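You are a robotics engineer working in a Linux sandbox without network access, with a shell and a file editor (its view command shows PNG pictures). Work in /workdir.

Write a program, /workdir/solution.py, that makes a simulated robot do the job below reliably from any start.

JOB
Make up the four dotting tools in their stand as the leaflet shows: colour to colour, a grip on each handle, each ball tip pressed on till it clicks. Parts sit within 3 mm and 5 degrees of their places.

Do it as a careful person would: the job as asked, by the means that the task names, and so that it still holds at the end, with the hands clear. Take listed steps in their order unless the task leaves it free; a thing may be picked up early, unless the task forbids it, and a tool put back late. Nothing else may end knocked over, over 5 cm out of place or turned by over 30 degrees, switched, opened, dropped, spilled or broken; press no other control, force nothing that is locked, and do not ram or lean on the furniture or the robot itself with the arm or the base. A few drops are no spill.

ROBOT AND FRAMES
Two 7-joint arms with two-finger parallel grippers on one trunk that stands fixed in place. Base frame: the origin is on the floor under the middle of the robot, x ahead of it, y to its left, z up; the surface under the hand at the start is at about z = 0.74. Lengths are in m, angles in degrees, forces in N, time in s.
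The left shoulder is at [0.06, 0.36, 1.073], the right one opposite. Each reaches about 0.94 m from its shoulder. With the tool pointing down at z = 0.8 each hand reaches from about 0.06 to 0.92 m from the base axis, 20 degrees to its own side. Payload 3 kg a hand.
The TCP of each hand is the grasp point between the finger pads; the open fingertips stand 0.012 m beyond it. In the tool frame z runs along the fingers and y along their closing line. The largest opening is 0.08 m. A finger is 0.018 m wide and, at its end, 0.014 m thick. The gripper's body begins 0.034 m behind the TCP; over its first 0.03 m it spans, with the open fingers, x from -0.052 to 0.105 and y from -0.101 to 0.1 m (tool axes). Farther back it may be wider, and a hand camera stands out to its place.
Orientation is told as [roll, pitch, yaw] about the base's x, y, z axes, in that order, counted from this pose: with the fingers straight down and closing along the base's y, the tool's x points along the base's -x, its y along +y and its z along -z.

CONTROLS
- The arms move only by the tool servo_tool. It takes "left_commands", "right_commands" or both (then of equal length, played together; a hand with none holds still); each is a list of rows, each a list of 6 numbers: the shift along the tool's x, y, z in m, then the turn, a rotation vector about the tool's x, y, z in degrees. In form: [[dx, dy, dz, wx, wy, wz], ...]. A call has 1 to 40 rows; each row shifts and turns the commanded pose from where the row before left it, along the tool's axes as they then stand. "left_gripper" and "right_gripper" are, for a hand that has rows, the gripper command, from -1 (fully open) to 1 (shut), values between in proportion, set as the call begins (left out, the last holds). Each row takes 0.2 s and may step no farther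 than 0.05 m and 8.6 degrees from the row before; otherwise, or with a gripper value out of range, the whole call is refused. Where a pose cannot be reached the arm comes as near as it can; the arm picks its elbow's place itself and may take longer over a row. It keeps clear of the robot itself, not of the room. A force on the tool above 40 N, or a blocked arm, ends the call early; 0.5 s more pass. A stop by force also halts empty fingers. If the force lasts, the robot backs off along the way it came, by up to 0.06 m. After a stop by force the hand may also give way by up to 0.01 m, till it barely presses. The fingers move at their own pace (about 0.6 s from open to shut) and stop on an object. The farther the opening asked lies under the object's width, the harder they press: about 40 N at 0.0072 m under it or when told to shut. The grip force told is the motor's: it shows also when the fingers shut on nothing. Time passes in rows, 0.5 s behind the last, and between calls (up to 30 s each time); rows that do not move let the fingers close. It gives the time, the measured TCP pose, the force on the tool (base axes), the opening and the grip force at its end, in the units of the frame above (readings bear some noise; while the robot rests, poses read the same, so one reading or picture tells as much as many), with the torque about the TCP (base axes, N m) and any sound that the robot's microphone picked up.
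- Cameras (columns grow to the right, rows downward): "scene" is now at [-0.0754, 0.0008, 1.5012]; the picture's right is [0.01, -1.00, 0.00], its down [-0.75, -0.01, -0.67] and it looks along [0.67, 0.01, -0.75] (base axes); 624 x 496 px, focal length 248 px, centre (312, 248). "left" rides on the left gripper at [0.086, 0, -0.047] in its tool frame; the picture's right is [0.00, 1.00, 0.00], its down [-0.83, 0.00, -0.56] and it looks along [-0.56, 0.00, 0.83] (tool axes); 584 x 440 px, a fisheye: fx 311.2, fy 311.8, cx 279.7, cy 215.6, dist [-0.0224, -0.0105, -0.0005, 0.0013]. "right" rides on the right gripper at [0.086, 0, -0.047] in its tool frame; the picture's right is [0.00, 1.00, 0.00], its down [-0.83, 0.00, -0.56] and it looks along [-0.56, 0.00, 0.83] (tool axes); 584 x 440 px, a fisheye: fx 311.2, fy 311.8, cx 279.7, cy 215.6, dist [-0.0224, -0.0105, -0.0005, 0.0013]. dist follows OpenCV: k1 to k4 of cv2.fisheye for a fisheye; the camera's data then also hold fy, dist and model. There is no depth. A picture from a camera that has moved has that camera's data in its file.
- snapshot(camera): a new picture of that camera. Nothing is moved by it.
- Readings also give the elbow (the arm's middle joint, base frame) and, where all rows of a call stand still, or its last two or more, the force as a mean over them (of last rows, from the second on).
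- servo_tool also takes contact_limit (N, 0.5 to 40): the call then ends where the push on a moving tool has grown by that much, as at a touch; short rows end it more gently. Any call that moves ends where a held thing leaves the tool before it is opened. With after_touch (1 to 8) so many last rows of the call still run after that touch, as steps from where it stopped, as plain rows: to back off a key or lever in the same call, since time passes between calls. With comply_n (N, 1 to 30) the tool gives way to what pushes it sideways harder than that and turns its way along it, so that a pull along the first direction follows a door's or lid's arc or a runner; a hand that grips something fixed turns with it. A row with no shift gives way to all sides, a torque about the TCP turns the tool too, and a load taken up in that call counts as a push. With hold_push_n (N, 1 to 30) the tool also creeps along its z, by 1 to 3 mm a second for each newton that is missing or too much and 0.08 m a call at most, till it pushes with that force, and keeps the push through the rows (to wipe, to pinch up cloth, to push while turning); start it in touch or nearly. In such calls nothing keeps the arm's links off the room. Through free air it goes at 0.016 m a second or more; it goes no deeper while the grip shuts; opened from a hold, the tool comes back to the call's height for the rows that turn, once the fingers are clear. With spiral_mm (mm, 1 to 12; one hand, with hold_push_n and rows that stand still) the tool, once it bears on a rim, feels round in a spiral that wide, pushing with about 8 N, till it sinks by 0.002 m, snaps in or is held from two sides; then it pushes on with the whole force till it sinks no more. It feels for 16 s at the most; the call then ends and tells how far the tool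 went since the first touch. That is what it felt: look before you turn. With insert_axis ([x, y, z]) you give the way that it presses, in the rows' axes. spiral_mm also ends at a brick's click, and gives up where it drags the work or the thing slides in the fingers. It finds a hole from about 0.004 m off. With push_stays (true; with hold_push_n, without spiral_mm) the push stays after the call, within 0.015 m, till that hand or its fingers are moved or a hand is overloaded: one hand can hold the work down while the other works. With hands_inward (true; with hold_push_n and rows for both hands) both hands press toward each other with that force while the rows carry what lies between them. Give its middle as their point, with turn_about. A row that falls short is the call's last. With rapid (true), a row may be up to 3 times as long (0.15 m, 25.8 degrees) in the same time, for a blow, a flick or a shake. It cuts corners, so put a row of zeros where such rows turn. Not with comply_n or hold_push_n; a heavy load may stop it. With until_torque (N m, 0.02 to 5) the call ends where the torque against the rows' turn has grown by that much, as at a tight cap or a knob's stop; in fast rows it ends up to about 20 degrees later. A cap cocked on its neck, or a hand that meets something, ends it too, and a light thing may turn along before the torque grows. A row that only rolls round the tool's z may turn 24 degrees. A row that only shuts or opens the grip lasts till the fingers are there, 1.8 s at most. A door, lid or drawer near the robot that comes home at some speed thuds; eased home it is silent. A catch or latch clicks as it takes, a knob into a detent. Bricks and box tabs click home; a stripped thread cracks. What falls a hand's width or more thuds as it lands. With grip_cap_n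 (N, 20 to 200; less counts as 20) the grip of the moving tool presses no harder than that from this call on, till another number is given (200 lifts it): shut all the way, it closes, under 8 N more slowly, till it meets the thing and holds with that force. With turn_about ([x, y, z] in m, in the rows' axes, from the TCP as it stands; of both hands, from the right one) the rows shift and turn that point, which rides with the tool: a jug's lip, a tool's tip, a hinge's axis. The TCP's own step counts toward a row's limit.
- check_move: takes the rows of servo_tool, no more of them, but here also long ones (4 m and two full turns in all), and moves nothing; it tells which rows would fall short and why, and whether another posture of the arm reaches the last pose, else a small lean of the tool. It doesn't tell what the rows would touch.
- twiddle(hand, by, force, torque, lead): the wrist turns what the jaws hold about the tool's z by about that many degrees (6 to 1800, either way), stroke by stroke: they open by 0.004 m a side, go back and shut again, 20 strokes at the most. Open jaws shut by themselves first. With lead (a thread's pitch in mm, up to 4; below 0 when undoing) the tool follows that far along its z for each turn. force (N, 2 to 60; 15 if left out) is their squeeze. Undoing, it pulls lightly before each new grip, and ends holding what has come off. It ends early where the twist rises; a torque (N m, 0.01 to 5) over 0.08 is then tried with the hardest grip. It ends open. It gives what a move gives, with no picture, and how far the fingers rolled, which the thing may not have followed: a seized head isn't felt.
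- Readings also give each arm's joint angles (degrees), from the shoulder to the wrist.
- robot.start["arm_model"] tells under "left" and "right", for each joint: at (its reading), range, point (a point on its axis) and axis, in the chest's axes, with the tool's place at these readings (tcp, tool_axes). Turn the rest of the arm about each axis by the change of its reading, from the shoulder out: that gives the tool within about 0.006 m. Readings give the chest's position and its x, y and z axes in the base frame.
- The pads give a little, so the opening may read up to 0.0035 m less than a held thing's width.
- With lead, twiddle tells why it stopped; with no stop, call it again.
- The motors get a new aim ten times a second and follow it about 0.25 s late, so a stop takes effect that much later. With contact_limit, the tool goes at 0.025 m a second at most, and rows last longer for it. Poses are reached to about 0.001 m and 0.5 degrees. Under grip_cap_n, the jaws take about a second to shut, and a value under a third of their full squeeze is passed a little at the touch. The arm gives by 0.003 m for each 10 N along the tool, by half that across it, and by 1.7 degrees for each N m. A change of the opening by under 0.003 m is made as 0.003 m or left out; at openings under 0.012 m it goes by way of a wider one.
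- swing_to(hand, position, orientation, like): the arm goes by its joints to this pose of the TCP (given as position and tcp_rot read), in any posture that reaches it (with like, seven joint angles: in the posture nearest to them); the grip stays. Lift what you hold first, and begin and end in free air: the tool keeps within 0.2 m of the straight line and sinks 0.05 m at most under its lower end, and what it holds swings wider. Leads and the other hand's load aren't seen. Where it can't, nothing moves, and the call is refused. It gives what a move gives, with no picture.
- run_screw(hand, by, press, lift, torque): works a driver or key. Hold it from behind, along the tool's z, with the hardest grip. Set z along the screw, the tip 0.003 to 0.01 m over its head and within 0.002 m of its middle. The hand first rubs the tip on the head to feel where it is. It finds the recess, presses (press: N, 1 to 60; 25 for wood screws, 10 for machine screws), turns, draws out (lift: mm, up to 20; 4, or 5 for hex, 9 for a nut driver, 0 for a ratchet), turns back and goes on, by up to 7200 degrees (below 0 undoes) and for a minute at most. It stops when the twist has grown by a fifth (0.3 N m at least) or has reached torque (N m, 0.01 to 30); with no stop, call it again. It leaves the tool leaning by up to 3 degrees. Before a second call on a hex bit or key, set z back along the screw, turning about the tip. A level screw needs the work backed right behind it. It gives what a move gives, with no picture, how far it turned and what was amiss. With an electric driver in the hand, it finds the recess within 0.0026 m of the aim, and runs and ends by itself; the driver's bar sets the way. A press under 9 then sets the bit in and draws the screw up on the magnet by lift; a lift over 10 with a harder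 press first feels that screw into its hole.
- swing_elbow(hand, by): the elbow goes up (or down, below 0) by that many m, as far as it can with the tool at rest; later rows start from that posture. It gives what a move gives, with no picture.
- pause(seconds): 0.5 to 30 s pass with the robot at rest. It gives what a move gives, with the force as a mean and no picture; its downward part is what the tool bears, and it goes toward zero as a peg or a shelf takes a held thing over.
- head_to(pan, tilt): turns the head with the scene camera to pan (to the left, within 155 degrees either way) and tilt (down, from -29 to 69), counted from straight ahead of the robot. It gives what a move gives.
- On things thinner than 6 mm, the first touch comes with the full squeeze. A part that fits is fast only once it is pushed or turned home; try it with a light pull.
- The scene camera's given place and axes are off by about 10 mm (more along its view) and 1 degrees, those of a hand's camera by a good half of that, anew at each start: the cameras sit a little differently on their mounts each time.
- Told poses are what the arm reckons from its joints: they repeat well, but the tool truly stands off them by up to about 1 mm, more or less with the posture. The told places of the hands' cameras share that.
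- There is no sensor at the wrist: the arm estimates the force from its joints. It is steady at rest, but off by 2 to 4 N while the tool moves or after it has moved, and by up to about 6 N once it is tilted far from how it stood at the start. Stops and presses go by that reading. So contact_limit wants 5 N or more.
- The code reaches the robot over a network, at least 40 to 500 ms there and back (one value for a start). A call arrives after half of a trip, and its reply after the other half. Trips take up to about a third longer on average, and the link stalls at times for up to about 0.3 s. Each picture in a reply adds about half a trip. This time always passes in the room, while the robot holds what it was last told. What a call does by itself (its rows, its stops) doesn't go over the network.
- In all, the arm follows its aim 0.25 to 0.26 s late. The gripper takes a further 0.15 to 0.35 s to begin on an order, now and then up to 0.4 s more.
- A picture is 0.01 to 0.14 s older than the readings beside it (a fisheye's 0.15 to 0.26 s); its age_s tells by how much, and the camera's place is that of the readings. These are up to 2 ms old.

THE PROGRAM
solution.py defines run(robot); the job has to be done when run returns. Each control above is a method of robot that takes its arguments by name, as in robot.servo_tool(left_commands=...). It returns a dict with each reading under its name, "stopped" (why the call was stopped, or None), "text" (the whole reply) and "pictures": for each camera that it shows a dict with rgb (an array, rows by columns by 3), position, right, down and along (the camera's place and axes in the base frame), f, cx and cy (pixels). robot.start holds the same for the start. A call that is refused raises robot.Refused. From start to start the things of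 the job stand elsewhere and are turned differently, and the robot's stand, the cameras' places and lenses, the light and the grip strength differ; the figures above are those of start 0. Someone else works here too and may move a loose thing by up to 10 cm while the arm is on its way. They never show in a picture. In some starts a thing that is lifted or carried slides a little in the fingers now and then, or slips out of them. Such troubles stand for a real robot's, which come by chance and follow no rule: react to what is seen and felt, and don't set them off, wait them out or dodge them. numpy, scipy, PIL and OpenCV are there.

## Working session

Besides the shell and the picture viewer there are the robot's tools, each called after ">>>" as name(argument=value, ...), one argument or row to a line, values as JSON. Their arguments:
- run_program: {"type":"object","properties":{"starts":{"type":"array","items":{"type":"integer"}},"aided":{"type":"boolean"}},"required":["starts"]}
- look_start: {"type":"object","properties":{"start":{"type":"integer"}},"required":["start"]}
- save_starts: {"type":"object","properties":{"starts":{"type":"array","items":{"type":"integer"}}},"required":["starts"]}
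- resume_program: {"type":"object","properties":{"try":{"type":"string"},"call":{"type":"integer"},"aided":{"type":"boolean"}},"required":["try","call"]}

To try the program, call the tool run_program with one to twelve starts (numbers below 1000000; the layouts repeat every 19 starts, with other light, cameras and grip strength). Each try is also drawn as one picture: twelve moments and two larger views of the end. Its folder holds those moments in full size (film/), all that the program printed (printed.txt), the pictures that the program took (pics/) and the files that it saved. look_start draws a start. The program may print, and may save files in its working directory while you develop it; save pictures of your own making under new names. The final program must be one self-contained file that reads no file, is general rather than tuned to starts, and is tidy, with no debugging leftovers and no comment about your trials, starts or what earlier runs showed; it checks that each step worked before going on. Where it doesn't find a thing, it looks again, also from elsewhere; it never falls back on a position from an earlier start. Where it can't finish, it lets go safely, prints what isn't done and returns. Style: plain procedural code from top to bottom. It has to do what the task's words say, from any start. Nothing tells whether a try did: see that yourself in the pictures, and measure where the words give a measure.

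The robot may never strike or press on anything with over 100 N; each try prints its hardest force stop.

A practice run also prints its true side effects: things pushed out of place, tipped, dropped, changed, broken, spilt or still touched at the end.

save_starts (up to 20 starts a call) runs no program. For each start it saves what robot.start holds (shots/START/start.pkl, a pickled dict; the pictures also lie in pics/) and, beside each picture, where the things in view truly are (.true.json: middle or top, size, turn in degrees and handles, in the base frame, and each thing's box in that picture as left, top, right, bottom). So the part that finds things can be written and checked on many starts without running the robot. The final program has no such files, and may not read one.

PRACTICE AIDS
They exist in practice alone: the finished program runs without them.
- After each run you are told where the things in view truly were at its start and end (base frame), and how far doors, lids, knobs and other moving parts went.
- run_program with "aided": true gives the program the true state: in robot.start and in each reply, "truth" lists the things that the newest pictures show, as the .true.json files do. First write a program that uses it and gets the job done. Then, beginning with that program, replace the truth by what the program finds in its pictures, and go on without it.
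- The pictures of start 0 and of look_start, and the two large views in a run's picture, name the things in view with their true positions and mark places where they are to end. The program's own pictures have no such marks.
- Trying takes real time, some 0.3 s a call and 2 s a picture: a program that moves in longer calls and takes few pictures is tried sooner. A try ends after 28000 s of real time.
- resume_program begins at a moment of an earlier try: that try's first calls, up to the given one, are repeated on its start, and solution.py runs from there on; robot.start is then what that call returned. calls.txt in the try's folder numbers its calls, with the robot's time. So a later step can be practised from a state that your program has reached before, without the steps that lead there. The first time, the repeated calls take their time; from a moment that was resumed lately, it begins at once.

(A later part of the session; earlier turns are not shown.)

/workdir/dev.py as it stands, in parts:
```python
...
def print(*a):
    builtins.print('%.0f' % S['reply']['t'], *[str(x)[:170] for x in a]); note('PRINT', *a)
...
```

>>> run_program(
  starts=[3,8,10,11,12,14,15,18,19,20,21,36],
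)

```text
start 3: the program ran to its end; ended at 1033 s after 549 calls; force stops 0; side effects: none; picture: runs/011_start3/film.png
truly, at the start (base frame, m): tool stand middle [0.868, 0.019, 0.759], turned 94.0 degrees; red tool handle middle [0.701, 0.323, 0.758], turned 93.0 degrees; grey finger grip middle [0.739, -0.199, 0.76], turned -74.0 degrees; yellow tool handle middle [0.709, 0.173, 0.758], turned 93.0 degrees; grey finger grip middle [0.752, -0.247, 0.76], turned -74.0 degrees; green tool handle middle [0.706, 0.223, 0.758], turned 93.0 degrees; grey finger grip middle [0.766, -0.295, 0.76], turned -74.0 degrees; blue tool handle middle [0.703, 0.273, 0.758], turned 93.0 degrees; grey finger grip middle [0.779, -0.344, 0.76], turned -74.0 degrees; red ball tip middle [0.833, -0.277, 0.763], turned 106.0 degrees; yellow ball tip middle [0.82, -0.229, 0.764], turned 106.0 degrees; green ball tip middle [0.807, -0.18, 0.766], turned 106.0 degrees; blue ball tip middle [0.847, -0.325, 0.768], turned 106.0 degrees; tip tray middle [0.793, -0.262, 0.745], turned -74.0 degrees; handle tray middle [0.709, 0.248, 0.749], turned -87.0 degrees
truly, at the end (base frame, m): tool stand middle [0.868, 0.019, 0.759], turned 94.0 degrees; red tool handle middle [0.867, -0.071, 0.8], turned -172.0 degrees; grey finger grip middle [0.86, 0.048, 0.827], turned 94.0 degrees; yellow tool handle middle [0.864, -0.012, 0.8], turned -147.0 degrees; grey finger grip middle [0.856, 0.108, 0.827], turned 9.0 degrees; green tool handle middle [0.86, 0.048, 0.8], turned 10.0 degrees; grey finger grip middle [0.867, -0.072, 0.827], turned 164.0 degrees; blue tool handle middle [0.856, 0.108, 0.8], turned -1.0 degrees; grey finger grip middle [0.864, -0.012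, 0.827], turned -50.0 degrees; red ball tip middle [0.867, -0.071, 0.86], turned 177.0 degrees; yellow ball tip middle [0.863, -0.012, 0.861], turned 154.0 degrees; green ball tip middle [0.859, 0.048, 0.863], turned 154.0 degrees; blue ball tip middle [0.856, 0.108, 0.865], turned 164.0 degrees; yellow fabric paint middle [0.71, 0.5, 0.779], turned -60.0 degrees; fabric paint caddy middle [0.625, 0.57, 0.753], turned -90.0 degrees; pink fabric paint middle [0.71, 0.565, 0.779], turned -75.0 degrees
229 green handle: the right hand was stopped: stopped in row 2 (right hand): the arm was blocked (forearm on something outside); the commanded pose is now the measured one
243 green handle: the right hand was stopped: stopped in row 2 (right hand): the arm was blocked; the commanded pose is now the measured one
1032 All four tools are made up.

start 8: the program ran to its end; ended at 594 s after 419 calls; force stops 0; side effects: none; picture: runs/011_start8/film.png
truly, at the start (base frame, m): tool stand middle [0.626, -0.015, 0.759], turned 48.0 degrees; red tool handle middle [0.534, 0.335, 0.758], turned 105.0 degrees; grey finger grip middle [0.471, -0.223, 0.76], turned -79.0 degrees; yellow tool handle middle [0.574, 0.191, 0.758], turned 105.0 degrees; grey finger grip middle [0.48, -0.272, 0.76], turned -79.0 degrees; green tool handle middle [0.56, 0.239, 0.758], turned 105.0 degrees; grey finger grip middle [0.489, -0.321, 0.76], turned -79.0 degrees; blue tool handle middle [0.547, 0.287, 0.758], turned 105.0 degrees; grey finger grip middle [0.499, -0.37, 0.76], turned -79.0 degrees; red ball tip middle [0.558, -0.308, 0.763], turned 101.0 degrees; yellow ball tip middle [0.549, -0.259, 0.764], turned 101.0 degrees; green ball tip middle [0.539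, -0.21, 0.766], turned 101.0 degrees; blue ball tip middle [0.567, -0.357, 0.768], turned 101.0 degrees; handle tray middle [0.558, 0.264, 0.749], turned -75.0 degrees; tip tray middle [0.519, -0.29, 0.745], turned -79.0 degrees; leaflet middle [0.893, -0.05, 0.873], turned -87.0 degrees
truly, at the end (base frame, m): tool stand middle [0.626, -0.015, 0.759], turned 48.0 degrees; red tool handle middle [0.562, -0.078, 0.8], turned 22.0 degrees; grey finger grip middle [0.602, -0.033, 0.827], turned -37.0 degrees; yellow tool handle middle [0.602, -0.034, 0.8], turned 21.0 degrees; grey finger grip middle [0.562, -0.078, 0.827], turned -61.0 degrees; green tool handle middle [0.641, 0.011, 0.8], turned 21.0 degrees; grey finger grip middle [0.642, 0.011, 0.827], turned -26.0 degrees; blue tool handle middle [0.682, 0.056, 0.8], turned 31.0 degrees; grey finger grip middle [0.682, 0.056, 0.827], turned -13.0 degrees; red ball tip middle [0.562, -0.078, 0.86], turned 125.0 degrees; yellow ball tip middle [0.602, -0.033, 0.861], turned 77.0 degrees; green ball tip middle [0.641, 0.011, 0.863], turned 149.0 degrees; blue ball tip middle [0.682, 0.056, 0.865], turned 167.0 degrees; yellow fabric paint middle [0.51, 0.5, 0.779], turned -60.0 degrees; pink fabric paint middle [0.51, 0.565, 0.779], turned -75.0 degrees; folded blue t-shirt middle [0.685, 0.566, 0.771], turned -89.0 degrees
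329 yellow grip: the left hand did not get there
457 green tip: the fingers met something beside the tip
594 All four tools are made up.

start 10: the program ran to its end; ended at 572 s after 370 calls; force stops 0; side effects: none; picture: runs/011_start10/film.png
truly, at the start (base frame, m): tool stand middle [0.684, -0.007, 0.759], turned -20.0 degrees; red tool handle middle [0.626, 0.327, 0.758], turned 113.0 degrees; grey finger grip middle [0.561, -0.246, 0.76], turned -90.0 degrees; yellow tool handle middle [0.686, 0.189, 0.758], turned 113.0 degrees; grey finger grip middle [0.561, -0.296, 0.76], turned -90.0 degrees; green tool handle middle [0.666, 0.235, 0.758], turned 113.0 degrees; grey finger grip middle [0.561, -0.346, 0.76], turned -90.0 degrees; blue tool handle middle [0.646, 0.281, 0.758], turned 113.0 degrees; grey finger grip middle [0.561, -0.396, 0.76], turned -90.0 degrees; red ball tip middle [0.631, -0.345, 0.763], turned 90.0 degrees; yellow ball tip middle [0.631, -0.295, 0.764], turned 90.0 degrees; green ball tip middle [0.631, -0.245, 0.766], turned 90.0 degrees; blue ball tip middle [0.631, -0.395, 0.768], turned 90.0 degrees; tip tray middle [0.596, -0.32, 0.745], turned -90.0 degrees
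truly, at the end (base frame, m): tool stand middle [0.684, -0.007, 0.759], turned -20.0 degrees; red tool handle middle [0.602, 0.03, 0.8], turned 27.0 degrees; grey finger grip middle [0.658, 0.009, 0.827], turned -74.0 degrees; yellow tool handle middle [0.658, 0.01, 0.8], turned 19.0 degrees; grey finger grip middle [0.714, -0.012, 0.827], turned -97.0 degrees; green tool handle middle [0.715, -0.012, 0.8], turned 22.0 degrees; grey finger grip middle [0.771, -0.032, 0.827], turned -20.0 degrees; blue tool handle middle [0.771, -0.032, 0.8], turned 25.0 degrees; grey finger grip middle [0.602, 0.03, 0.827], turned -51.0 degrees; red ball tip middle [0.602, 0.03, 0.86], turned 128.0 degrees; yellow ball tip middle [0.658, 0.01, 0.861], turned 77.0 degrees; green ball tip middle [0.715, -0.011, 0.863], turned 80.0 degrees; blue ball tip middle [0.77, -0.032, 0.865], turned 160.0 degrees; yellow fabric paint middle [0.56, 0.45, 0.779], turned -60.0 degrees; pink fabric paint middle [0.56, 0.515, 0.779], turned -75.0 degrees; tip tray middle [0.596, -0.322, 0.745], turned -90.0 degrees
572 All four tools are made up.

start 11: the program ran to its end; ended at 557 s after 389 calls; force stops 0; side effects: none; picture: runs/011_start11/film.png
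truly, at the start (base frame, m): tool stand middle [0.731, -0.027, 0.759], turned 57.0 degrees; red tool handle middle [0.645, 0.369, 0.758], turned 123.0 degrees; grey finger grip middle [0.629, -0.228, 0.76], turned -113.0 degrees; yellow tool handle middle [0.726, 0.242, 0.758], turned 123.0 degrees; grey finger grip middle [0.61, -0.274, 0.76], turned -113.0 degrees; green tool handle middle [0.699, 0.284, 0.758], turned 123.0 degrees; grey finger grip middle [0.59, -0.32, 0.76], turned -113.0 degrees; blue tool handle middle [0.672, 0.326, 0.758], turned 123.0 degrees; grey finger grip middle [0.571, -0.367, 0.76], turned -113.0 degrees; red ball tip middle [0.655, -0.347, 0.763], turned 67.0 degrees; yellow ball tip middle [0.674, -0.301, 0.764], turned 67.0 degrees; green ball tip middle [0.693, -0.255, 0.766], turned 67.0 degrees; blue ball tip middle [0.636, -0.393, 0.768], turned 67.0 degrees; tip tray middle [0.632, -0.311, 0.745], turned -113.0 degrees; handle tray middle [0.69, 0.307, 0.749], turned -57.0 degrees
truly, at the end (base frame, m): tool stand middle [0.731, -0.027, 0.759], turned 57.0 degrees; red tool handle middle [0.677, -0.099, 0.8], turned 17.0 degrees; grey finger grip middle [0.709, -0.048, 0.827], turned -100.0 degrees; yellow tool handle middle [0.71, -0.048, 0.8], turned 20.0 degrees; grey finger grip middle [0.742, 0.002, 0.827], turned -102.0 degrees; green tool handle middle [0.743, 0.002, 0.8], turned 21.0 degrees; grey finger grip middle [0.775, 0.052, 0.827], turned 20.0 degrees; blue tool handle middle [0.775, 0.052, 0.8], turned 178.0 degrees; grey finger grip middle [0.677, -0.099, 0.827], turned -88.0 degrees; red ball tip middle [0.677, -0.099, 0.86], turned 91.0 degrees; yellow ball tip middle [0.709, -0.048, 0.862],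 turned 73.0 degrees; green ball tip middle [0.743, 0.002, 0.863], turned 78.0 degrees; blue ball tip middle [0.775, 0.051, 0.865], turned -23.0 degrees; yellow fabric paint middle [0.61, 0.5, 0.779], turned -60.0 degrees; pink fabric paint middle [0.61, 0.565, 0.779], turned -75.0 degrees; tip tray middle [0.632, -0.31, 0.745], turned -112.0 degrees
275 blue grip: the blue handle does not show in the stand
557 All four tools are made up.

start 12: the program ran to its end; ended at 584 s after 391 calls; force stops 0; side effects: none; picture: runs/011_start12/film.png
truly, at the start (base frame, m): tool stand middle [0.622, 0.028, 0.759], turned 155.0 degrees; red tool handle middle [0.506, 0.364, 0.758], turned 112.0 degrees; grey finger grip middle [0.497, -0.238, 0.76], turned -70.0 degrees; yellow tool handle middle [0.563, 0.225, 0.758], turned 112.0 degrees; grey finger grip middle [0.514, -0.285, 0.76], turned -70.0 degrees; green tool handle middle [0.544, 0.272, 0.758], turned 112.0 degrees; grey finger grip middle [0.531, -0.332, 0.76], turned -70.0 degrees; blue tool handle middle [0.525, 0.318, 0.758], turned 112.0 degrees; grey finger grip middle [0.549, -0.379, 0.76], turned -70.0 degrees; red ball tip middle [0.597, -0.308, 0.763], turned 110.0 degrees; yellow ball tip middle [0.58, -0.261, 0.764], turned 110.0 degrees; green ball tip middle [0.563, -0.214, 0.766], turned 110.0 degrees; blue ball tip middle [0.614, -0.355, 0.768], turned 110.0 degrees; tip tray middle [0.556, -0.297, 0.745], turned -70.0 degrees; handle tray middle [0.539, 0.296, 0.749], turned -68.0 degrees; leaflet middle [0.887, -0.014, 0.873], turned -87.0 degrees
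truly, at the end (base frame, m): tool stand middle [0.622, 0.028, 0.759], turned 155.0 degrees; red tool handle middle [0.701, -0.015, 0.8], turned 23.0 degrees; grey finger grip middle [0.537, 0.06, 0.827], turned -42.0 degrees; yellow tool handle middle [0.646, 0.01, 0.8], turned 140.0 degrees; grey finger grip middle [0.646, 0.01, 0.827], turned -98.0 degrees; green tool handle middle [0.592, 0.035, 0.8], turned 26.0 degrees; grey finger grip middle [0.701, -0.015, 0.827], turned -22.0 degrees; blue tool handle middle [0.537, 0.06, 0.8], turned 24.0 degrees; grey finger grip middle [0.592, 0.035, 0.827], turned -40.0 degrees; red ball tip middle [0.701, -0.015, 0.86], turned 169.0 degrees; yellow ball tip middle [0.647, 0.01, 0.861], turned 165.0 degrees; green ball tip middle [0.592, 0.035, 0.863], turned 128.0 degrees; blue ball tip middle [0.537, 0.061, 0.865], turned 141.0 degrees; yellow fabric paint middle [0.51, 0.5, 0.779], turned -60.0 degrees; pink fabric paint middle [0.51, 0.565, 0.779], turned -75.0 degrees; folded blue t-shirt middle [0.685, 0.566, 0.771], turned -89.0 degrees
121 yellow handle: the right hand was stopped: stopped in row 16 (right hand): the arm was blocked (forearm on something outside); the commanded pose is now the measured one
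382 blue grip: the left hand did not get there
584 All four tools are made up.

start 14: the program ran to its end; ended at 532 s after 371 calls; force stops 0; side effects: none; picture: runs/011_start14/film.png
truly, at the start (base frame, m): tool stand middle [0.716, 0.002, 0.759], turned 166.0 degrees; red tool handle middle [0.725, 0.372, 0.758], turned 106.0 degrees; grey finger grip middle [0.61, -0.172, 0.76], turned -78.0 degrees; yellow tool handle middle [0.767, 0.229, 0.758], turned 107.0 degrees; grey finger grip middle [0.62, -0.221, 0.76], turned -78.0 degrees; green tool handle middle [0.753, 0.276, 0.758], turned 106.0 degrees; grey finger grip middle [0.631, -0.27, 0.76], turned -78.0 degrees; blue tool handle middle [0.739, 0.324, 0.758], turned 106.0 degrees; grey finger grip middle [0.641, -0.319, 0.76], turned -78.0 degrees; red ball tip middle [0.699, -0.255, 0.763], turned 102.0 degrees; yellow ball tip middle [0.688, -0.206, 0.764], turned 102.0 degrees; green ball tip middle [0.678, -0.157, 0.766], turned 102.0 degrees; blue ball tip middle [0.71, -0.304, 0.768], turned 102.0 degrees; tip tray middle [0.66, -0.238, 0.745], turned -78.0 degrees; handle tray middle [0.75, 0.301, 0.749], turned -74.0 degrees; yellow fabric paint middle [0.61, 0.5, 0.779], turned -60.0 degrees
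truly, at the end (base frame, m): tool stand middle [0.716, 0.002, 0.759], turned 166.0 degrees; red tool handle middle [0.802, -0.025, 0.8], turned 166.0 degrees; grey finger grip middle [0.685, 0.004, 0.827], turned -98.0 degrees; yellow tool handle middle [0.744, -0.011, 0.8], turned 13.0 degrees; grey finger grip middle [0.628, 0.017, 0.827], turned -53.0 degrees; green tool handle middle [0.686, 0.004, 0.8], turned 22.0 degrees; grey finger grip middle [0.803, -0.025, 0.827], turned -168.0 degrees; blue tool handle middle [0.628, 0.018, 0.8], turned 25.0 degrees; grey finger grip middle [0.744, -0.011, 0.827], turned -60.0 degrees; red ball tip middle [0.802, -0.025, 0.86], turned -137.0 degrees; yellow ball tip middle [0.744, -0.011, 0.861], turned 66.0 degrees; green ball tip middle [0.686, 0.004, 0.863], turned 114.0 degrees; blue ball tip middle [0.628, 0.018, 0.865], turned 132.0 degrees; yellow fabric paint middle [0.61, 0.5, 0.779], turned -60.0 degrees; pink fabric paint middle [0.61, 0.565, 0.779], turned -75.0 degrees; fabric paint caddy middle [0.525, 0.57, 0.753], turned -90.0 degrees
532 All four tools are made up.

start 15: the program ran to its end; ended at 643 s after 376 calls; force stops 0; side effects: none; picture: runs/011_start15/film.png
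truly, at the start (base frame, m): tool stand middle [0.701, 0.056, 0.759], turned 22.0 degrees; red tool handle middle [0.628, 0.372, 0.758], turned 77.0 degrees; grey finger grip middle [0.6, -0.178, 0.76], turned -68.0 degrees; yellow tool handle middle [0.594, 0.226, 0.758], turned 77.0 degrees; grey finger grip middle [0.618, -0.224, 0.76], turned -68.0 degrees; green tool handle middle [0.606, 0.275, 0.758], turned 77.0 degrees; grey finger grip middle [0.636, -0.271, 0.76], turned -68.0 degrees; blue tool handle middle [0.617, 0.324, 0.758], turned 77.0 degrees; grey finger grip middle [0.655, -0.317, 0.76], turned -68.0 degrees; red ball tip middle [0.701, -0.245, 0.763], turned 112.0 degrees; yellow ball tip middle [0.683, -0.199, 0.764], turned 112.0 degrees; green ball tip middle [0.665, -0.152, 0.766], turned 112.0 degrees; blue ball tip middle [0.72, -0.292, 0.768], turned 112.0 degrees; handle tray middle [0.616, 0.298, 0.749], turned -103.0 degrees; tip tray middle [0.66, -0.235, 0.745], turned -68.0 degrees; yellow fabric paint middle [0.61, 0.5, 0.779], turned -60.0 degrees
truly, at the end (base frame, m): tool stand middle [0.701, 0.056, 0.759], turned 22.0 degrees; red tool handle middle [0.615, 0.028, 0.8], turned 25.0 degrees; grey finger grip middle [0.671, 0.05, 0.827], turned -50.0 degrees; yellow tool handle middle [0.671, 0.05, 0.8], turned 29.0 degrees; grey finger grip middle [0.782, 0.095, 0.827], turned 10.0 degrees; green tool handle middle [0.726, 0.072, 0.8], turned -175.0 degrees; grey finger grip middle [0.616, 0.028, 0.827], turned -39.0 degrees; blue tool handle middle [0.782, 0.095, 0.8], turned -161.0 degrees; grey finger grip middle [0.726, 0.072, 0.827], turned 142.0 degrees; red ball tip middle [0.615, 0.028, 0.86], turned 135.0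 degrees; yellow ball tip middle [0.671, 0.05, 0.861], turned 166.0 degrees; green ball tip middle [0.726, 0.072, 0.863], turned -122.0 degrees; blue ball tip middle [0.782, 0.094, 0.865], turned -8.0 degrees; yellow fabric paint middle [0.61, 0.5, 0.779], turned -60.0 degrees; pink fabric paint middle [0.61, 0.565, 0.779], turned -75.0 degrees; handle tray middle [0.616, 0.299, 0.749], turned -103.0 degrees
642 All four tools are made up.

start 18: the program ran to its end; ended at 613 s after 375 calls; force stops 0; side effects: none; picture: runs/011_start18/film.png
truly, at the start (base frame, m): tool stand middle [0.752, 0.019, 0.759], turned -27.0 degrees; red tool handle middle [0.79, 0.369, 0.758], turned 98.0 degrees; grey finger grip middle [0.63, -0.214, 0.76], turned -60.0 degrees; yellow tool handle middle [0.81, 0.22, 0.758], turned 98.0 degrees; grey finger grip middle [0.655, -0.257, 0.76], turned -60.0 degrees; green tool handle middle [0.803, 0.269, 0.758], turned 98.0 degrees; grey finger grip middle [0.679, -0.3, 0.76], turned -60.0 degrees; blue tool handle middle [0.797, 0.319, 0.758], turned 98.0 degrees; grey finger grip middle [0.704, -0.344, 0.76], turned -60.0 degrees; red ball tip middle [0.74, -0.266, 0.763], turned 120.0 degrees; yellow ball tip middle [0.715, -0.222, 0.764], turned 120.0 degrees; green ball tip middle [0.691, -0.179, 0.766], turned 120.0 degrees; blue ball tip middle [0.765, -0.309, 0.768], turned 120.0 degrees; tip tray middle [0.697, -0.261, 0.745], turned -60.0 degrees
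truly, at the end (base frame, m): tool stand middle [0.752, 0.019, 0.759], turned -27.0 degrees; red tool handle middle [0.675, 0.065, 0.8], turned 30.0 degrees; grey finger grip middle [0.675, 0.065, 0.827], turned -43.0 degrees; yellow tool handle middle [0.728, 0.037, 0.8], turned 18.0 degrees; grey finger grip middle [0.728, 0.038, 0.827], turned -97.0 degrees; green tool handle middle [0.782, 0.01, 0.8], turned 165.0 degrees; grey finger grip middle [0.782, 0.01, 0.827], turned -174.0 degrees; blue tool handle middle [0.835, -0.017, 0.8], turned -177.0 degrees; grey finger grip middle [0.835, -0.017, 0.827], turned -162.0 degrees; red ball tip middle [0.675, 0.065, 0.86], turned 146.0 degrees; yellow ball tip middle [0.728, 0.037, 0.861], turned 166.0 degrees; green ball tip middle [0.781, 0.01, 0.863], turned -138.0 degrees; blue ball tip middle [0.835, -0.017, 0.865], turned 21.0 degrees; yellow fabric paint middle [0.66, 0.5, 0.779], turned -60.0 degrees; pink fabric paint middle [0.66, 0.565, 0.779], turned -75.0 degrees; fabric paint caddy middle [0.575, 0.57, 0.753], turned -90.0 degrees
613 All four tools are made up.

start 19: the program ran to its end; ended at 524 s after 381 calls; force stops 0; side effects: none; picture: runs/011_start19/film.png
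truly, at the start (base frame, m): tool stand middle [0.604, 0.046, 0.759], turned -28.0 degrees; red tool handle middle [0.648, 0.373, 0.758], turned 96.0 degrees; grey finger grip middle [0.56, -0.219, 0.76], turned -105.0 degrees; yellow tool handle middle [0.663, 0.224, 0.758], turned 96.0 degrees; grey finger grip middle [0.547, -0.267, 0.76], turned -105.0 degrees; green tool handle middle [0.658, 0.273, 0.758], turned 96.0 degrees; grey finger grip middle [0.533, -0.315, 0.76], turned -105.0 degrees; blue tool handle middle [0.653, 0.323, 0.758], turned 96.0 degrees; grey finger grip middle [0.52, -0.363, 0.76], turned -105.0 degrees; red ball tip middle [0.601, -0.334, 0.763], turned 75.0 degrees; yellow ball tip middle [0.614, -0.285, 0.764], turned 75.0 degrees; green ball tip middle [0.627, -0.237, 0.766], turned 75.0 degrees; blue ball tip middle [0.588, -0.382, 0.768], turned 75.0 degrees; tip tray middle [0.574, -0.3, 0.745], turned -105.0 degrees
truly, at the end (base frame, m): tool stand middle [0.604, 0.046, 0.759], turned -28.0 degrees; red tool handle middle [0.527, 0.093, 0.8], turned 32.0 degrees; grey finger grip middle [0.527, 0.093, 0.827], turned -94.0 degrees; yellow tool handle middle [0.58, 0.065, 0.8], turned 22.0 degrees; grey finger grip middle [0.633, 0.037, 0.827], turned -112.0 degrees; green tool handle middle [0.633, 0.037, 0.8], turned 39.0 degrees; grey finger grip middle [0.686, 0.009, 0.827], turned -142.0 degrees; blue tool handle middle [0.686, 0.009, 0.8], turned 26.0 degrees; grey finger grip middle [0.58, 0.065, 0.827], turned -75.0 degrees; red ball tip middle [0.527, 0.093, 0.86], turned 105.0 degrees; yellow ball tip middle [0.58, 0.065, 0.861], turned 74.0 degrees; green ball tip middle [0.633, 0.037, 0.863], turned 63.0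 degrees; blue ball tip middle [0.686, 0.009, 0.865], turned 87.0 degrees; yellow fabric paint middle [0.56, 0.5, 0.779], turned -60.0 degrees; pink fabric paint middle [0.56, 0.565, 0.779], turned -75.0 degrees; tip tray middle [0.574, -0.3, 0.745], turned -105.0 degrees
524 All four tools are made up.

start 20: the program ran to its end; ended at 920 s after 490 calls; force stops 0; side effects: none; picture: runs/011_start20/film.png
truly, at the start (base frame, m): tool stand middle [0.735, 0.035, 0.759], turned -31.0 degrees; red tool handle middle [0.67, 0.369, 0.758], turned 80.0 degrees; grey finger grip middle [0.598, -0.21, 0.76], turned -100.0 degrees; yellow tool handle middle [0.644, 0.221, 0.758], turned 80.0 degrees; grey finger grip middle [0.589, -0.259, 0.76], turned -100.0 degrees; green tool handle middle [0.653, 0.271, 0.758], turned 80.0 degrees; grey finger grip middle [0.581, -0.309, 0.76], turned -100.0 degrees; blue tool handle middle [0.662, 0.32, 0.758], turned 80.0 degrees; grey finger grip middle [0.573, -0.358, 0.76], turned -100.0 degrees; red ball tip middle [0.65, -0.321, 0.763], turned 80.0 degrees; yellow ball tip middle [0.658, -0.271, 0.764], turned 80.0 degrees; green ball tip middle [0.667, -0.222, 0.766], turned 80.0 degrees; blue ball tip middle [0.642, -0.37, 0.768], turned 80.0 degrees; tip tray middle [0.62, -0.29, 0.745], turned -100.0 degrees; handle tray middle [0.662, 0.294, 0.749], turned -100.0 degrees; yellow fabric paint middle [0.61, 0.5, 0.779], turned -60.0 degrees
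truly, at the end (base frame, m): tool stand middle [0.735, 0.035, 0.759], turned -31.0 degrees; red tool handle middle [0.661, 0.087, 0.8], turned 23.0 degrees; grey finger grip middle [0.661, 0.087, 0.827], turned -87.0 degrees; yellow tool handle middle [0.712, 0.056, 0.8], turned 13.0 degrees; grey finger grip middle [0.764, 0.025, 0.827], turned 50.0 degrees; green tool handle middle [0.763, 0.025, 0.8], turned -177.0 degrees; grey finger grip middle [0.712, 0.056, 0.827], turned -65.0 degrees; blue tool handle middle [0.815, -0.006, 0.8], turned -177.0 degrees; grey finger grip middle [0.815, -0.006, 0.827], turned 57.0 degrees; red ball tip middle [0.661, 0.087, 0.86], turned 99.0 degrees; yellow ball tip middle [0.712, 0.056, 0.861], turned 79.0 degrees; green ball tip middle [0.637, -0.061, 0.761], turned 78.0 degrees; blue ball tip middle [0.815, -0.006, 0.865], turned -40.0 degrees; yellow fabric paint middle [0.61, 0.5, 0.779], turned -60.0 degrees; pink fabric paint middle [0.61, 0.565, 0.779], turned -75.0 degrees; tip tray middle [0.62, -0.29, 0.745], turned -100.0 degrees
592 green tip: the tip does not click
635 green tip: the tip does not click
672 green tip: the tip does not click
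710 green tip: the tip does not click
750 green tip: the tip does not click
796 yellow tip: the right hand did not get there
920 Not done: green tip

start 21: the program ran to its end; ended at 578 s after 408 calls; force stops 0; side effects: none; picture: runs/011_start21/film.png
truly, at the start (base frame, m): tool stand middle [0.598, -0.055, 0.759], turned -155.0 degrees; red tool handle middle [0.529, 0.303, 0.758], turned 84.0 degrees; grey finger grip middle [0.493, -0.232, 0.76], turned -79.0 degrees; yellow tool handle middle [0.513, 0.154, 0.758], turned 84.0 degrees; grey finger grip middle [0.502, -0.281, 0.76], turned -79.0 degrees; green tool handle middle [0.518, 0.204, 0.758], turned 84.0 degrees; grey finger grip middle [0.512, -0.331, 0.76], turned -79.0 degrees; blue tool handle middle [0.524, 0.254, 0.758], turned 84.0 degrees; grey finger grip middle [0.521, -0.38, 0.76], turned -79.0 degrees; red ball tip middle [0.581, -0.317, 0.763], turned 101.0 degrees; yellow ball tip middle [0.571, -0.268, 0.764], turned 101.0 degrees; green ball tip middle [0.562, -0.219, 0.766], turned 101.0 degrees; blue ball tip middle [0.59, -0.366, 0.768], turned 101.0 degrees; tip tray middle [0.542, -0.299, 0.745], turned -79.0 degrees; handle tray middle [0.525, 0.228, 0.749], turned -96.0 degrees; leaflet middle [0.897, -0.008, 0.873], turned -107.0 degrees
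truly, at the end (base frame, m): tool stand middle [0.598, -0.055, 0.759], turned -155.0 degrees; red tool handle middle [0.682, -0.022, 0.8], turned 28.0 degrees; grey finger grip middle [0.518, -0.098, 0.827], turned -54.0 degrees; yellow tool handle middle [0.628, -0.047, 0.8], turned 24.0 degrees; grey finger grip middle [0.573, -0.073, 0.827], turned -98.0 degrees; green tool handle middle [0.573, -0.073, 0.8], turned 25.0 degrees; grey finger grip middle [0.682, -0.023, 0.827], turned -19.0 degrees; blue tool handle middle [0.518, -0.098, 0.8], turned 26.0 degrees; grey finger grip middle [0.627, -0.047, 0.827], turned -56.0 degrees; red ball tip middle [0.682, -0.022, 0.86], turned 167.0 degrees; yellow ball tip middle [0.628, -0.047, 0.861], turned 77.0 degrees; green ball tip middle [0.573, -0.073, 0.863], turned 115.0 degrees; blue ball tip middle [0.519, -0.098, 0.865], turned 130.0 degrees; yellow fabric paint middle [0.51, 0.5, 0.779], turned -60.0 degrees; pink fabric paint middle [0.51, 0.565, 0.779], turned -75.0 degrees; folded blue t-shirt middle [0.685, 0.566, 0.771], turned -89.0 degrees
472 green tip: the fingers met something beside the tip
494 green tip: the fingers met something beside the tip
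578 All four tools are made up.

start 36: the program ran to its end; ended at 568 s after 399 calls; force stops 0; side effects: none; picture: runs/011_start36/film.png
truly, at the start (base frame, m): tool stand middle [0.744, 0.016, 0.759], turned 44.0 degrees; red tool handle middle [0.667, 0.381, 0.758], turned 96.0 degrees; grey finger grip middle [0.707, -0.223, 0.76], turned -103.0 degrees; yellow tool handle middle [0.682, 0.232, 0.758], turned 96.0 degrees; grey finger grip middle [0.695, -0.272, 0.76], turned -103.0 degrees; green tool handle middle [0.677, 0.282, 0.758], turned 96.0 degrees; grey finger grip middle [0.684, -0.32, 0.76], turned -103.0 degrees; blue tool handle middle [0.672, 0.331, 0.758], turned 96.0 degrees; grey finger grip middle [0.673, -0.369, 0.76], turned -103.0 degrees; red ball tip middle [0.752, -0.336, 0.763], turned 77.0 degrees; yellow ball tip middle [0.764, -0.288, 0.764], turned 77.0 degrees; green ball tip middle [0.775, -0.239, 0.766], turned 77.0 degrees; blue ball tip middle [0.741, -0.385, 0.768], turned 77.0 degrees; tip tray middle [0.724, -0.304, 0.745], turned -103.0 degrees; handle tray middle [0.679, 0.306, 0.749], turned -84.0 degrees
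truly, at the end (base frame, m): tool stand middle [0.744, 0.016, 0.759], turned 44.0 degrees; red tool handle middle [0.676, -0.042, 0.8], turned 25.0 degrees; grey finger grip middle [0.676, -0.043, 0.827], turned -85.0 degrees; yellow tool handle middle [0.719, 0.0, 0.8], turned 23.0 degrees; grey finger grip middle [0.804, 0.084, 0.827], turned -163.0 degrees; green tool handle middle [0.761, 0.042, 0.8], turned 165.0 degrees; grey finger grip middle [0.761, 0.042, 0.827], turned 29.0 degrees; blue tool handle middle [0.804, 0.084, 0.8], turned -163.0 degrees; grey finger grip middle [0.719, 0.0, 0.827], turned -56.0 degrees; red ball tip middle [0.676, -0.042, 0.86], turned 107.0 degrees; yellow ball tip middle [0.719, 0.0, 0.861], turned 101.0 degrees; green ball tip middle [0.761, 0.042, 0.863], turned -139.0 degrees; blue ball tip middle [0.804, 0.083, 0.865], turned -24.0 degrees; yellow fabric paint middle [0.66, 0.5, 0.779], turned -60.0 degrees; pink fabric paint middle [0.66, 0.565, 0.779], turned -75.0 degrees; handle tray middle [0.679, 0.307, 0.749], turned -84.0 degrees
568 All four tools are made up.
```

```bash
cd /workdir && cat > show.py <<'E'
import sys,re
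d,t0,t1=sys.argv[1],float(sys.argv[2]),float(sys.argv[3])
pat=sys.argv[4] if len(sys.argv)>4 else None
for l in open(f'runs/{d}/out.txt'):
    t=float(l.split()[0])
    if t0<=t<=t1:
        l=re.sub(r'"(left|right) joints allow[^"]*",? ?','',l.rstrip()).replace('[]','').replace(', ',',').replace('.0,',',').replace('.0]',']').replace('fit_part<','').replace('move<','')
        if pat is None or re.search(pat,l): print(l[:230])
E
python3 show.py 011_start3 205 260 'servo|pause|PRINT|swing|CHOOSE'; echo; python3 show.py 011_start12 100 130 'servo|pause|PRINT|swing|CHOOSE'
```

```text
 206.9   servo r [640.4,-59.5,753.4] [0.1,-0.1,0.2] j[1,51,28,99,-36,39,48] F[1.7,-2,3.2] w12.0 set_jaws<close_on<take 
 208.4   servo r [640.4,-60.2,803.8] [0,0,0.2] j[-2,46,32,101,-34,43,48] F[2.3,0.4,2.7] w12.0 shift<take<pick_up 
 213.1   servo r [619.1,0.2,930.6] [0,-45.1,90.1] j[-39,67,72,114,-39,28,-49] F[1.4,-2.6,2.3] w12.0 travel<hand_over<bring 
 217.2   servo l [618.3,126.5,1044] [-52.6,26.9,-30.7] j[10,35,-2,79,42,107,-12] F[-1.1,-0.3,4.2] w29.8 travel<hand_over<bring 
 219.1   servo l [618.3,80.1,998.6] [-52.6,26.9,-30.7] j[13,39,-0,79,43,102,-12] F[0,-0.4,6.4] w29.8 hand_over<bring<fit_on 
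 221.2   servo l [620.3,58.7,976.5] [-52.6,26.9,-30.7] j[14,42,0,77,44,99,-11] F[-0.5,-0.9,5] w29.8 hand_over<bring<fit_on 
 223.3   servo l [621.1,41.9,959.7] [-52.6,26.9,-30.6] j[15,44,1,76,44,98,-11] F[-1.9,0.2,5.3] w29.8 hand_over<bring<fit_on 
 226.0   servo l [621.1,41.8,959.6] [-52.8,26.7,-30.8] j[15,44,1,76,44,97,-11] F[-1.9,0.4,7.4] w8.4 set_jaws<close_on<hand_over 
 227.9   servo r [619.5,-0,930.5] [0.1,-45.2,90] j[-39,67,72,114,-38,28,-49] F[0.2,-0.1,0.8] w35.0 set_jaws<hand_over<bring 
 229.1   servo r [616.4,-10,947.3] [-0.2,-45.3,90.6] j[-42,66,75,115,-38,29,-50] F[1.8,-1.9,1.5] w35.0 shift<hand_over<bring ['the right forearm leant on something,up to 84 N','hardest press of base,trunk or arm so far: 63 N','sto
 229.1 PRINT green handle: the right hand was stopped: stopped in row 2 (right hand): the arm was blocked (forearm on something outside); the commanded pose is now the measured one
 231.5   pause r [616.8,-10.3,946.4] [-0.2,-45.4,90.4] j[-42,66,75,115,-38,29,-50] F[1.1,-0.2,2.6] w35.0 recover<fit_on<fit_on<run ['the right forearm leant on something,up to 22 N','hardest press of base,trunk or arm so far: 63 N
 233.8   servo l [646.2,62.3,981.3] [-52.6,26.9,-30.6] j[13,47,1,68,44,103,-8] F[-1,-1.1,4.2] w8.4 shift<recover<fit_on ['the right forearm leant on something,up to 17 N','hardest press of base,trunk or arm so far: 63 N']
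 237.7   servo l [601.2,419.3,979.6] [-0.1,0,-0.2] j[12,6,-19,126,3,49,-8] F[0.7,-0.4,0.3] w8.4 travel<park<recover ['the right forearm leant on something,up to 19 N','hardest press of base,trunk or arm so far: 63 N']
 239.4   servo r [617.3,-10.3,946.9] [-0.1,-45.4,90.5] j[-42,66,75,115,-38,29,-50] F[1.1,0.4,1.8] w30.0 set_jaws<recover<fit_on ['the right forearm leant on something,up to 17 N','hardest press of base,trunk or arm so far: 63 N']
 240.7   servo r [613.2,-7.5,951.2] [0.1,-45.6,90.8] j[-42,66,75,115,-37,30,-50] F[1.9,-1.7,2.3] w30.0 shift<recover<fit_on ['the right forearm leant on something,up to 55 N','hardest press of base,trunk or arm so far: 63 N','stop
 241.9   swing r [617.9,-9.5,952.1] [0.4,-45.6,90.1] j[-42,66,75,115,-37,30,-50] F[0.9,0,1.4] w30.0 swing_back<recover<fit_on<fit_on ['the right forearm leant on something,up to 42 N','hardest press of base,trunk or arm so far: 63
 243.2   servo r [617.3,-9.5,956.9] [0.3,-45.5,90.1] j[-42,66,76,115,-37,30,-49] F[0.6,-0.5,0.3] w30.0 travel<park<seat ['the right forearm leant on something,up to 21 N','hardest press of base,trunk or arm so far: 63 N','stopped 
 243.2 PRINT green handle: the right hand was stopped: stopped in row 2 (right hand): the arm was blocked; the commanded pose is now the measured one
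 245.5   pause r [617.3,-9.5,956.9] [0.3,-45.5,90.1] j[-42,66,76,115,-37,30,-49] F[0.6,-0.5,0.2] w30.0 recover<fit_on<fit_on<run ['the right forearm leant on something,up to 6 N','hardest press of base,trunk or arm so far: 63 N']
 248.1   servo l [600.7,418.5,1019.2] [-0.1,0.1,-0.2] j[12,3,-19,123,1,54,-7] F[1.2,1.1,-0.7] w8.4 shift<recover<fit_on ['the right forearm leant on something,up to 6 N','hardest press of base,trunk or arm so far: 63 N']
 249.7   servo l [599.8,419.7,979.7] [-0.1,0.1,-0.2] j[12,6,-18,126,3,49,-8] F[0.1,-0.1,-0.3] w8.4 travel<park<recover ['the right forearm leant on something,up to 6 N','hardest press of base,trunk or arm so far: 63 N']
 251.1   servo r [617.3,-9.4,956.8] [0.3,-45.5,90.1] j[-42,66,76,115,-37,30,-49] F[0.4,-0.2,0.5] w30.0 set_jaws<recover<fit_on ['hardest press of base,trunk or arm so far: 63 N']
 252.3   servo r [615.9,-8.5,959.4] [0.3,-45.6,90.3] j[-42,66,76,115,-37,30,-49] F[0.6,-0.3,-0.4] w30.0 shift<recover<fit_on ['the right forearm leant on something,up to 31 N','hardest press of base,trunk or arm so far: 63 N','sto
 255.9   swing r [600,-419.9,980.3] [0,-0.1,-0.1] j[-8,6,1,126,-0,48,-6] F[1.5,1.4,3.1] w30.0 swing_back<recover<fit_on<fit_on ['the right forearm leant on something,up to 12 N','hardest press of base,trunk or arm so far: 63 N']

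 102.4   servo l [600.5,420.8,980.4] [0,0.2,-0.1] j[2,6,-9,126,1,49,-7] F[-0.7,-1.5,0.9] w34.9 travel<park<take 
 107.3   servo r [544.5,218.4,905] [0,0,22.3] j[39,49,17,70,-14,62,34] F[-0.4,1.3,0.1] w29.6 travel<take<pick_up 
 109.4   servo r [545.4,217.2,804.9] [0,0,21.8] j[40,58,15,70,-16,54,35] F[0.5,1.4,-1.5] w29.6 take<pick_up<bring 
 110.6   servo r [544.3,217.3,798.2] [0,0,21.8] j[40,59,15,70,-16,54,35] F[1,1.7,-0.7] w29.6 settle<take<pick_up 
 112.8   servo r [544.5,217.2,761.8] [0,0.1,21.8] j[40,63,14,68,-16,52,35] F[1.3,0.4,0.4] w29.6 shift<take<pick_up 
 114.9   servo r [544.5,217.2,761.9] [0,0,21.8] j[40,63,14,68,-16,52,35] F[1.3,0.6,0.2] w11.8 set_jaws<close_on<take 
 116.3   servo r [544.4,217.1,812.2] [0,0.1,21.8] j[40,57,15,70,-15,55,35] F[0,-0.3,-1.2] w11.8 shift<take<pick_up 
 120.9   servo r [518.7,18.2,931] [-1,-44.1,90] j[-38,48,70,134,-17,9,-56] F[-0.6,-0.2,0] w11.8 travel<hand_over<bring ['the right forearm leant on something,up to 109 N','hardest press of base,trunk or arm so far: 39 N','stopped 
 120.9 PRINT yellow handle: the right hand was stopped: stopped in row 16 (right hand): the arm was blocked (forearm on something outside); the commanded pose is now the measured one
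 123.1   pause r [518.7,18.3,930.9] [-1,-44.1,90] j[-38,48,70,134,-17,9,-56] F[-0.4,-0.3,0] w11.8 recover<fit_on<fit_on<run ['hardest press of base,trunk or arm so far: 39 N']
 124.7   servo l [600.4,419.3,980.1] [0,0.2,-0.2] j[2,6,-9,126,1,49,-7] F[-2.7,0.2,1.5] w29.9 set_jaws<recover<fit_on ['hardest press of base,trunk or arm so far: 39 N']
 126.1   servo l [600.3,419.2,1020.8] [0,0.2,-0.2] j[2,3,-9,123,0,55,-7] F[-1.7,-0.1,-1.3] w29.9 shift<recover<fit_on ['hardest press of base,trunk or arm so far: 39 N']
 127.6   servo l [599.7,419.5,980.5] [0,0.3,-0.2] j[2,6,-8,126,1,49,-7] F[-2.1,-1,0.5] w29.9 travel<park<recover ['hardest press of base,trunk or arm so far: 39 N']
 128.8   servo r [517.8,9.4,941.5] [-1,-44,90] j[-41,47,73,135,-17,11,-56] F[0,1.2,0.6] w11.8 shift<recover<fit_on ['the right forearm leant on something,up to 27 N','hardest press of base,trunk or arm so far: 39 N','stopped in ro
```

```bash
cd /workdir && python3 show.py 011_start20 565 600; echo; python3 show.py 011_start20 770 800 'servo|pause|PRINT|swing|CHOOSE'
```

```text
 567.6   servo r [667.3,-222.6,761.2] [-0.1,10.1,29.8] j[12,44,2,100,-6,46,-12] F[0.1,-1,0.7] w12.9 set_jaws<close_on<take 
 569.1   servo r [667.7,-222.4,810.5] [-0.1,10.1,29.8] j[12,38,2,102,-5,50,-13] F[-0.2,0.4,1] w12.9 shift<take<pick_up 
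 575.5   servo r [765.2,24.9,914.9] [0,10.3,-168] j[12,56,28,63,-31,58,-150] F[-1.5,-1.8,1.6] w12.9 travel<line_up<seat 
 575.5 PIC 99 right line_up<seat<bring<fit_on
 575.5 FIT check_hold<g<line_up n1 tip green base[764.9,24.6,897.9] axis[-0.1,-0,57.3] m=0.73 s=2.4 d[0.6,-0.1,-1]
 575.5 FIT check_hold<g<line_up n1 tip green base[765,24.6,897.7] axis[-0.2,-0.1,57.3] m=0.76 s=0.6 d[0.6,-0.1,-1.1]
 575.5 CHECK_HOLD tip green base[-3.4,0.2,16.7] axis[10.2,0,-56.4] m=0.73 s=2.4
 575.5 FIT_STAND [738.8,40.1,777.1] 328.65 n=74
 577.9   servo r [765.1,24.7,886.9] [0.1,10.3,-168.1] j[12,58,28,63,-32,55,-149] F[-2.2,-1.5,1.4] w12.9 line_up<seat<bring 
 577.9 PIC 100 right line_up<seat<bring<fit_on
 577.9 FIT check_hold<g<line_up n1 tip green base[764.7,24.5,870.3] axis[-0.2,0.1,57.3] m=0.72 s=1.0 d[-0.1,0.2,0.4]
 577.9 FIT check_hold<g<line_up n1 tip green base[765.3,24.6,870.9] axis[-0.1,0.1,57.3] m=0.75 s=0.5 d[0.5,0.3,1]
 577.9 CHECK_HOLD tip green base[-3.4,0,16.3] axis[10.1,-0,-56.4] m=0.72 s=1.0
 577.9 FIT_STAND [739.1,40.5,778.2] 328.68 n=75
 577.9 FIT fit_in_stand<line_up<seat n2 grip None base[765,24.6,812] axis[0.2,0,57.3] m=0.65 s=0.6 d[0.3,-0.3,-0.3]
 580.0   servo r [765.6,24.7,871.9] [0.1,10.3,-168] j[13,60,27,63,-32,54,-149] F[-1,0.7,0.8] w12.9 settle<line_up<seat 
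 580.0 HEIGHT_OVER_SEAT 13.1
 581.9   servo r [765.8,25,866.8] [-0.1,10.5,-168.1] j[13,60,27,63,-32,53,-149] F[-2.1,0.2,1.5] w12.9 shift<press_home<seat ["stopped in row 5 (right hand): the force on the tool changed by as much as was asked; the commanded pose
 581.9 HEIGHT_OVER_SEAT 8.0
 583.2   servo r [766,25.2,866.6] [-0.3,10.1,-168.1] j[13,60,27,62,-32,54,-149] F[-0.7,0.9,5.1] w12.9 shift<press_home<seat 
 584.6   servo r [765.9,25.1,866.5] [-0.3,10.2,-168.2] j[13,60,27,62,-32,54,-149] F[-1.2,-0.3,7.8] w12.9 shift<press_home<seat 
 585.9   servo r [765.6,25.7,866.4] [-0.3,10.3,-168.2] j[13,60,27,62,-32,54,-149] F[-2.3,0.4,9.7] w12.9 shift<press_home<seat 
 587.2   servo r [766,25.6,866.2] [-0.3,10.4,-168.1] j[13,60,27,62,-32,54,-149] F[-1.3,0.2,11.4] w12.9 shift<press_home<seat 
 588.5   servo r [766.6,25.7,865.9] [-0.4,10.5,-168.2] j[13,60,27,62,-32,54,-149] F[-1.4,0.3,14.2] w12.9 shift<press_home<seat 
 589.9   servo r [766.4,26.2,865.5] [-0.4,10.5,-168.2] j[13,60,27,62,-32,53,-149] F[-1.6,0.2,15.4] w13.3 shift<press_home<seat 
 591.2   servo r [766.7,25.6,864.7] [-0.4,10.5,-168.2] j[13,61,27,62,-32,53,-149] F[-1.2,-0.6,18] w13.3 shift<press_home<seat 
 592.5   servo r [766.8,25.6,863] [-0.4,10.5,-168.2] j[13,61,27,62,-32,53,-149] F[-0.9,0.2,21] w13.3 shift<press_home<seat 
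 592.5 PRINT green tip: the tip does not click
 594.9   pause r [766.8,26,862.8] [-0.4,10.5,-168.2] j[13,61,27,62,-32,53,-149] F[-1.9,0,20.2] w12.9 recover<fit_on<fit_on<run
 596.6   servo l [598.6,419.6,980.4] [-0.1,-0.1,0.3] j[-73,14,68,126,-17,50,6] F[-1.6,-0.1,-1.3] w29.6 set_jaws<recover<fit_on 
 598.5   servo l [599.1,419.9,1019.8] [-0.1,-0.1,0.3] j[-78,8,73,124,-9,54,1] F[-1.6,1.4,-2.3] w29.6 shift<recover<fit_on 

 773.7   servo r [636.2,-61.3,772.4] [0,27.2,29.8] j[20,59,12,70,-11,80,3] F[-0.5,-2.3,0] w12.9 travel<set_down<fit_on 
 776.0   servo r [636.8,-60.8,755] [0,27.2,29.8] j[20,61,12,68,-11,79,3] F[0.2,-1.4,1.9] w12.9 shift<set_down<fit_on 
 778.0   servo r [636.9,-60.9,755.1] [0,27.2,29.8] j[20,61,12,68,-11,79,3] F[0,-1.6,1.9] w30.0 set_jaws<let_go<set_down 
 779.7   servo r [636.9,-61.1,815.2] [0,27.1,29.8] j[19,55,12,71,-10,83,3] F[-0.2,-0.2,-0.8] w30.0 let_go<set_down<fit_on 
 784.4   servo r [600.8,-419.5,980.7] [-0.1,0.1,0.3] j[-6,6,-0,126,-0,49,-6] F[-1.3,-0.5,-0.2] w30.0 travel<park<lookouts 
 788.1   servo l [620.9,10.2,958.2] [0.2,15.1,0.2] j[-8,47,53,83,-27,79,47] F[-1.1,0.5,-0.7] w29.6 travel<lookouts<sightings_of 
 792.6   servo l [600.4,420.5,979.6] [0.2,0.1,0.3] j[-72,15,68,125,-18,51,7] F[-0.5,-1.3,-1.1] w29.6 travel<park<lookouts 
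 796.2   servo r [733.9,-29.6,960.7] [-0.1,14.3,0] j[22,65,9,30,-2,98,26] F[-0.7,-0.8,1.9] w30.0 travel<lookouts<sightings_of ['right hand out of reach,approached as far as the arm can: row 13 (row 13: the arm is stretched; short 
 796.2 PRINT yellow tip: the right hand did not get there
 798.7   pause r [733.9,-29.8,960.9] [-0.1,14.3,0] j[22,65,9,30,-2,98,26] F[-0.1,-0.9,0.9] w30.0 recover<fit_on<fit_on<run
```

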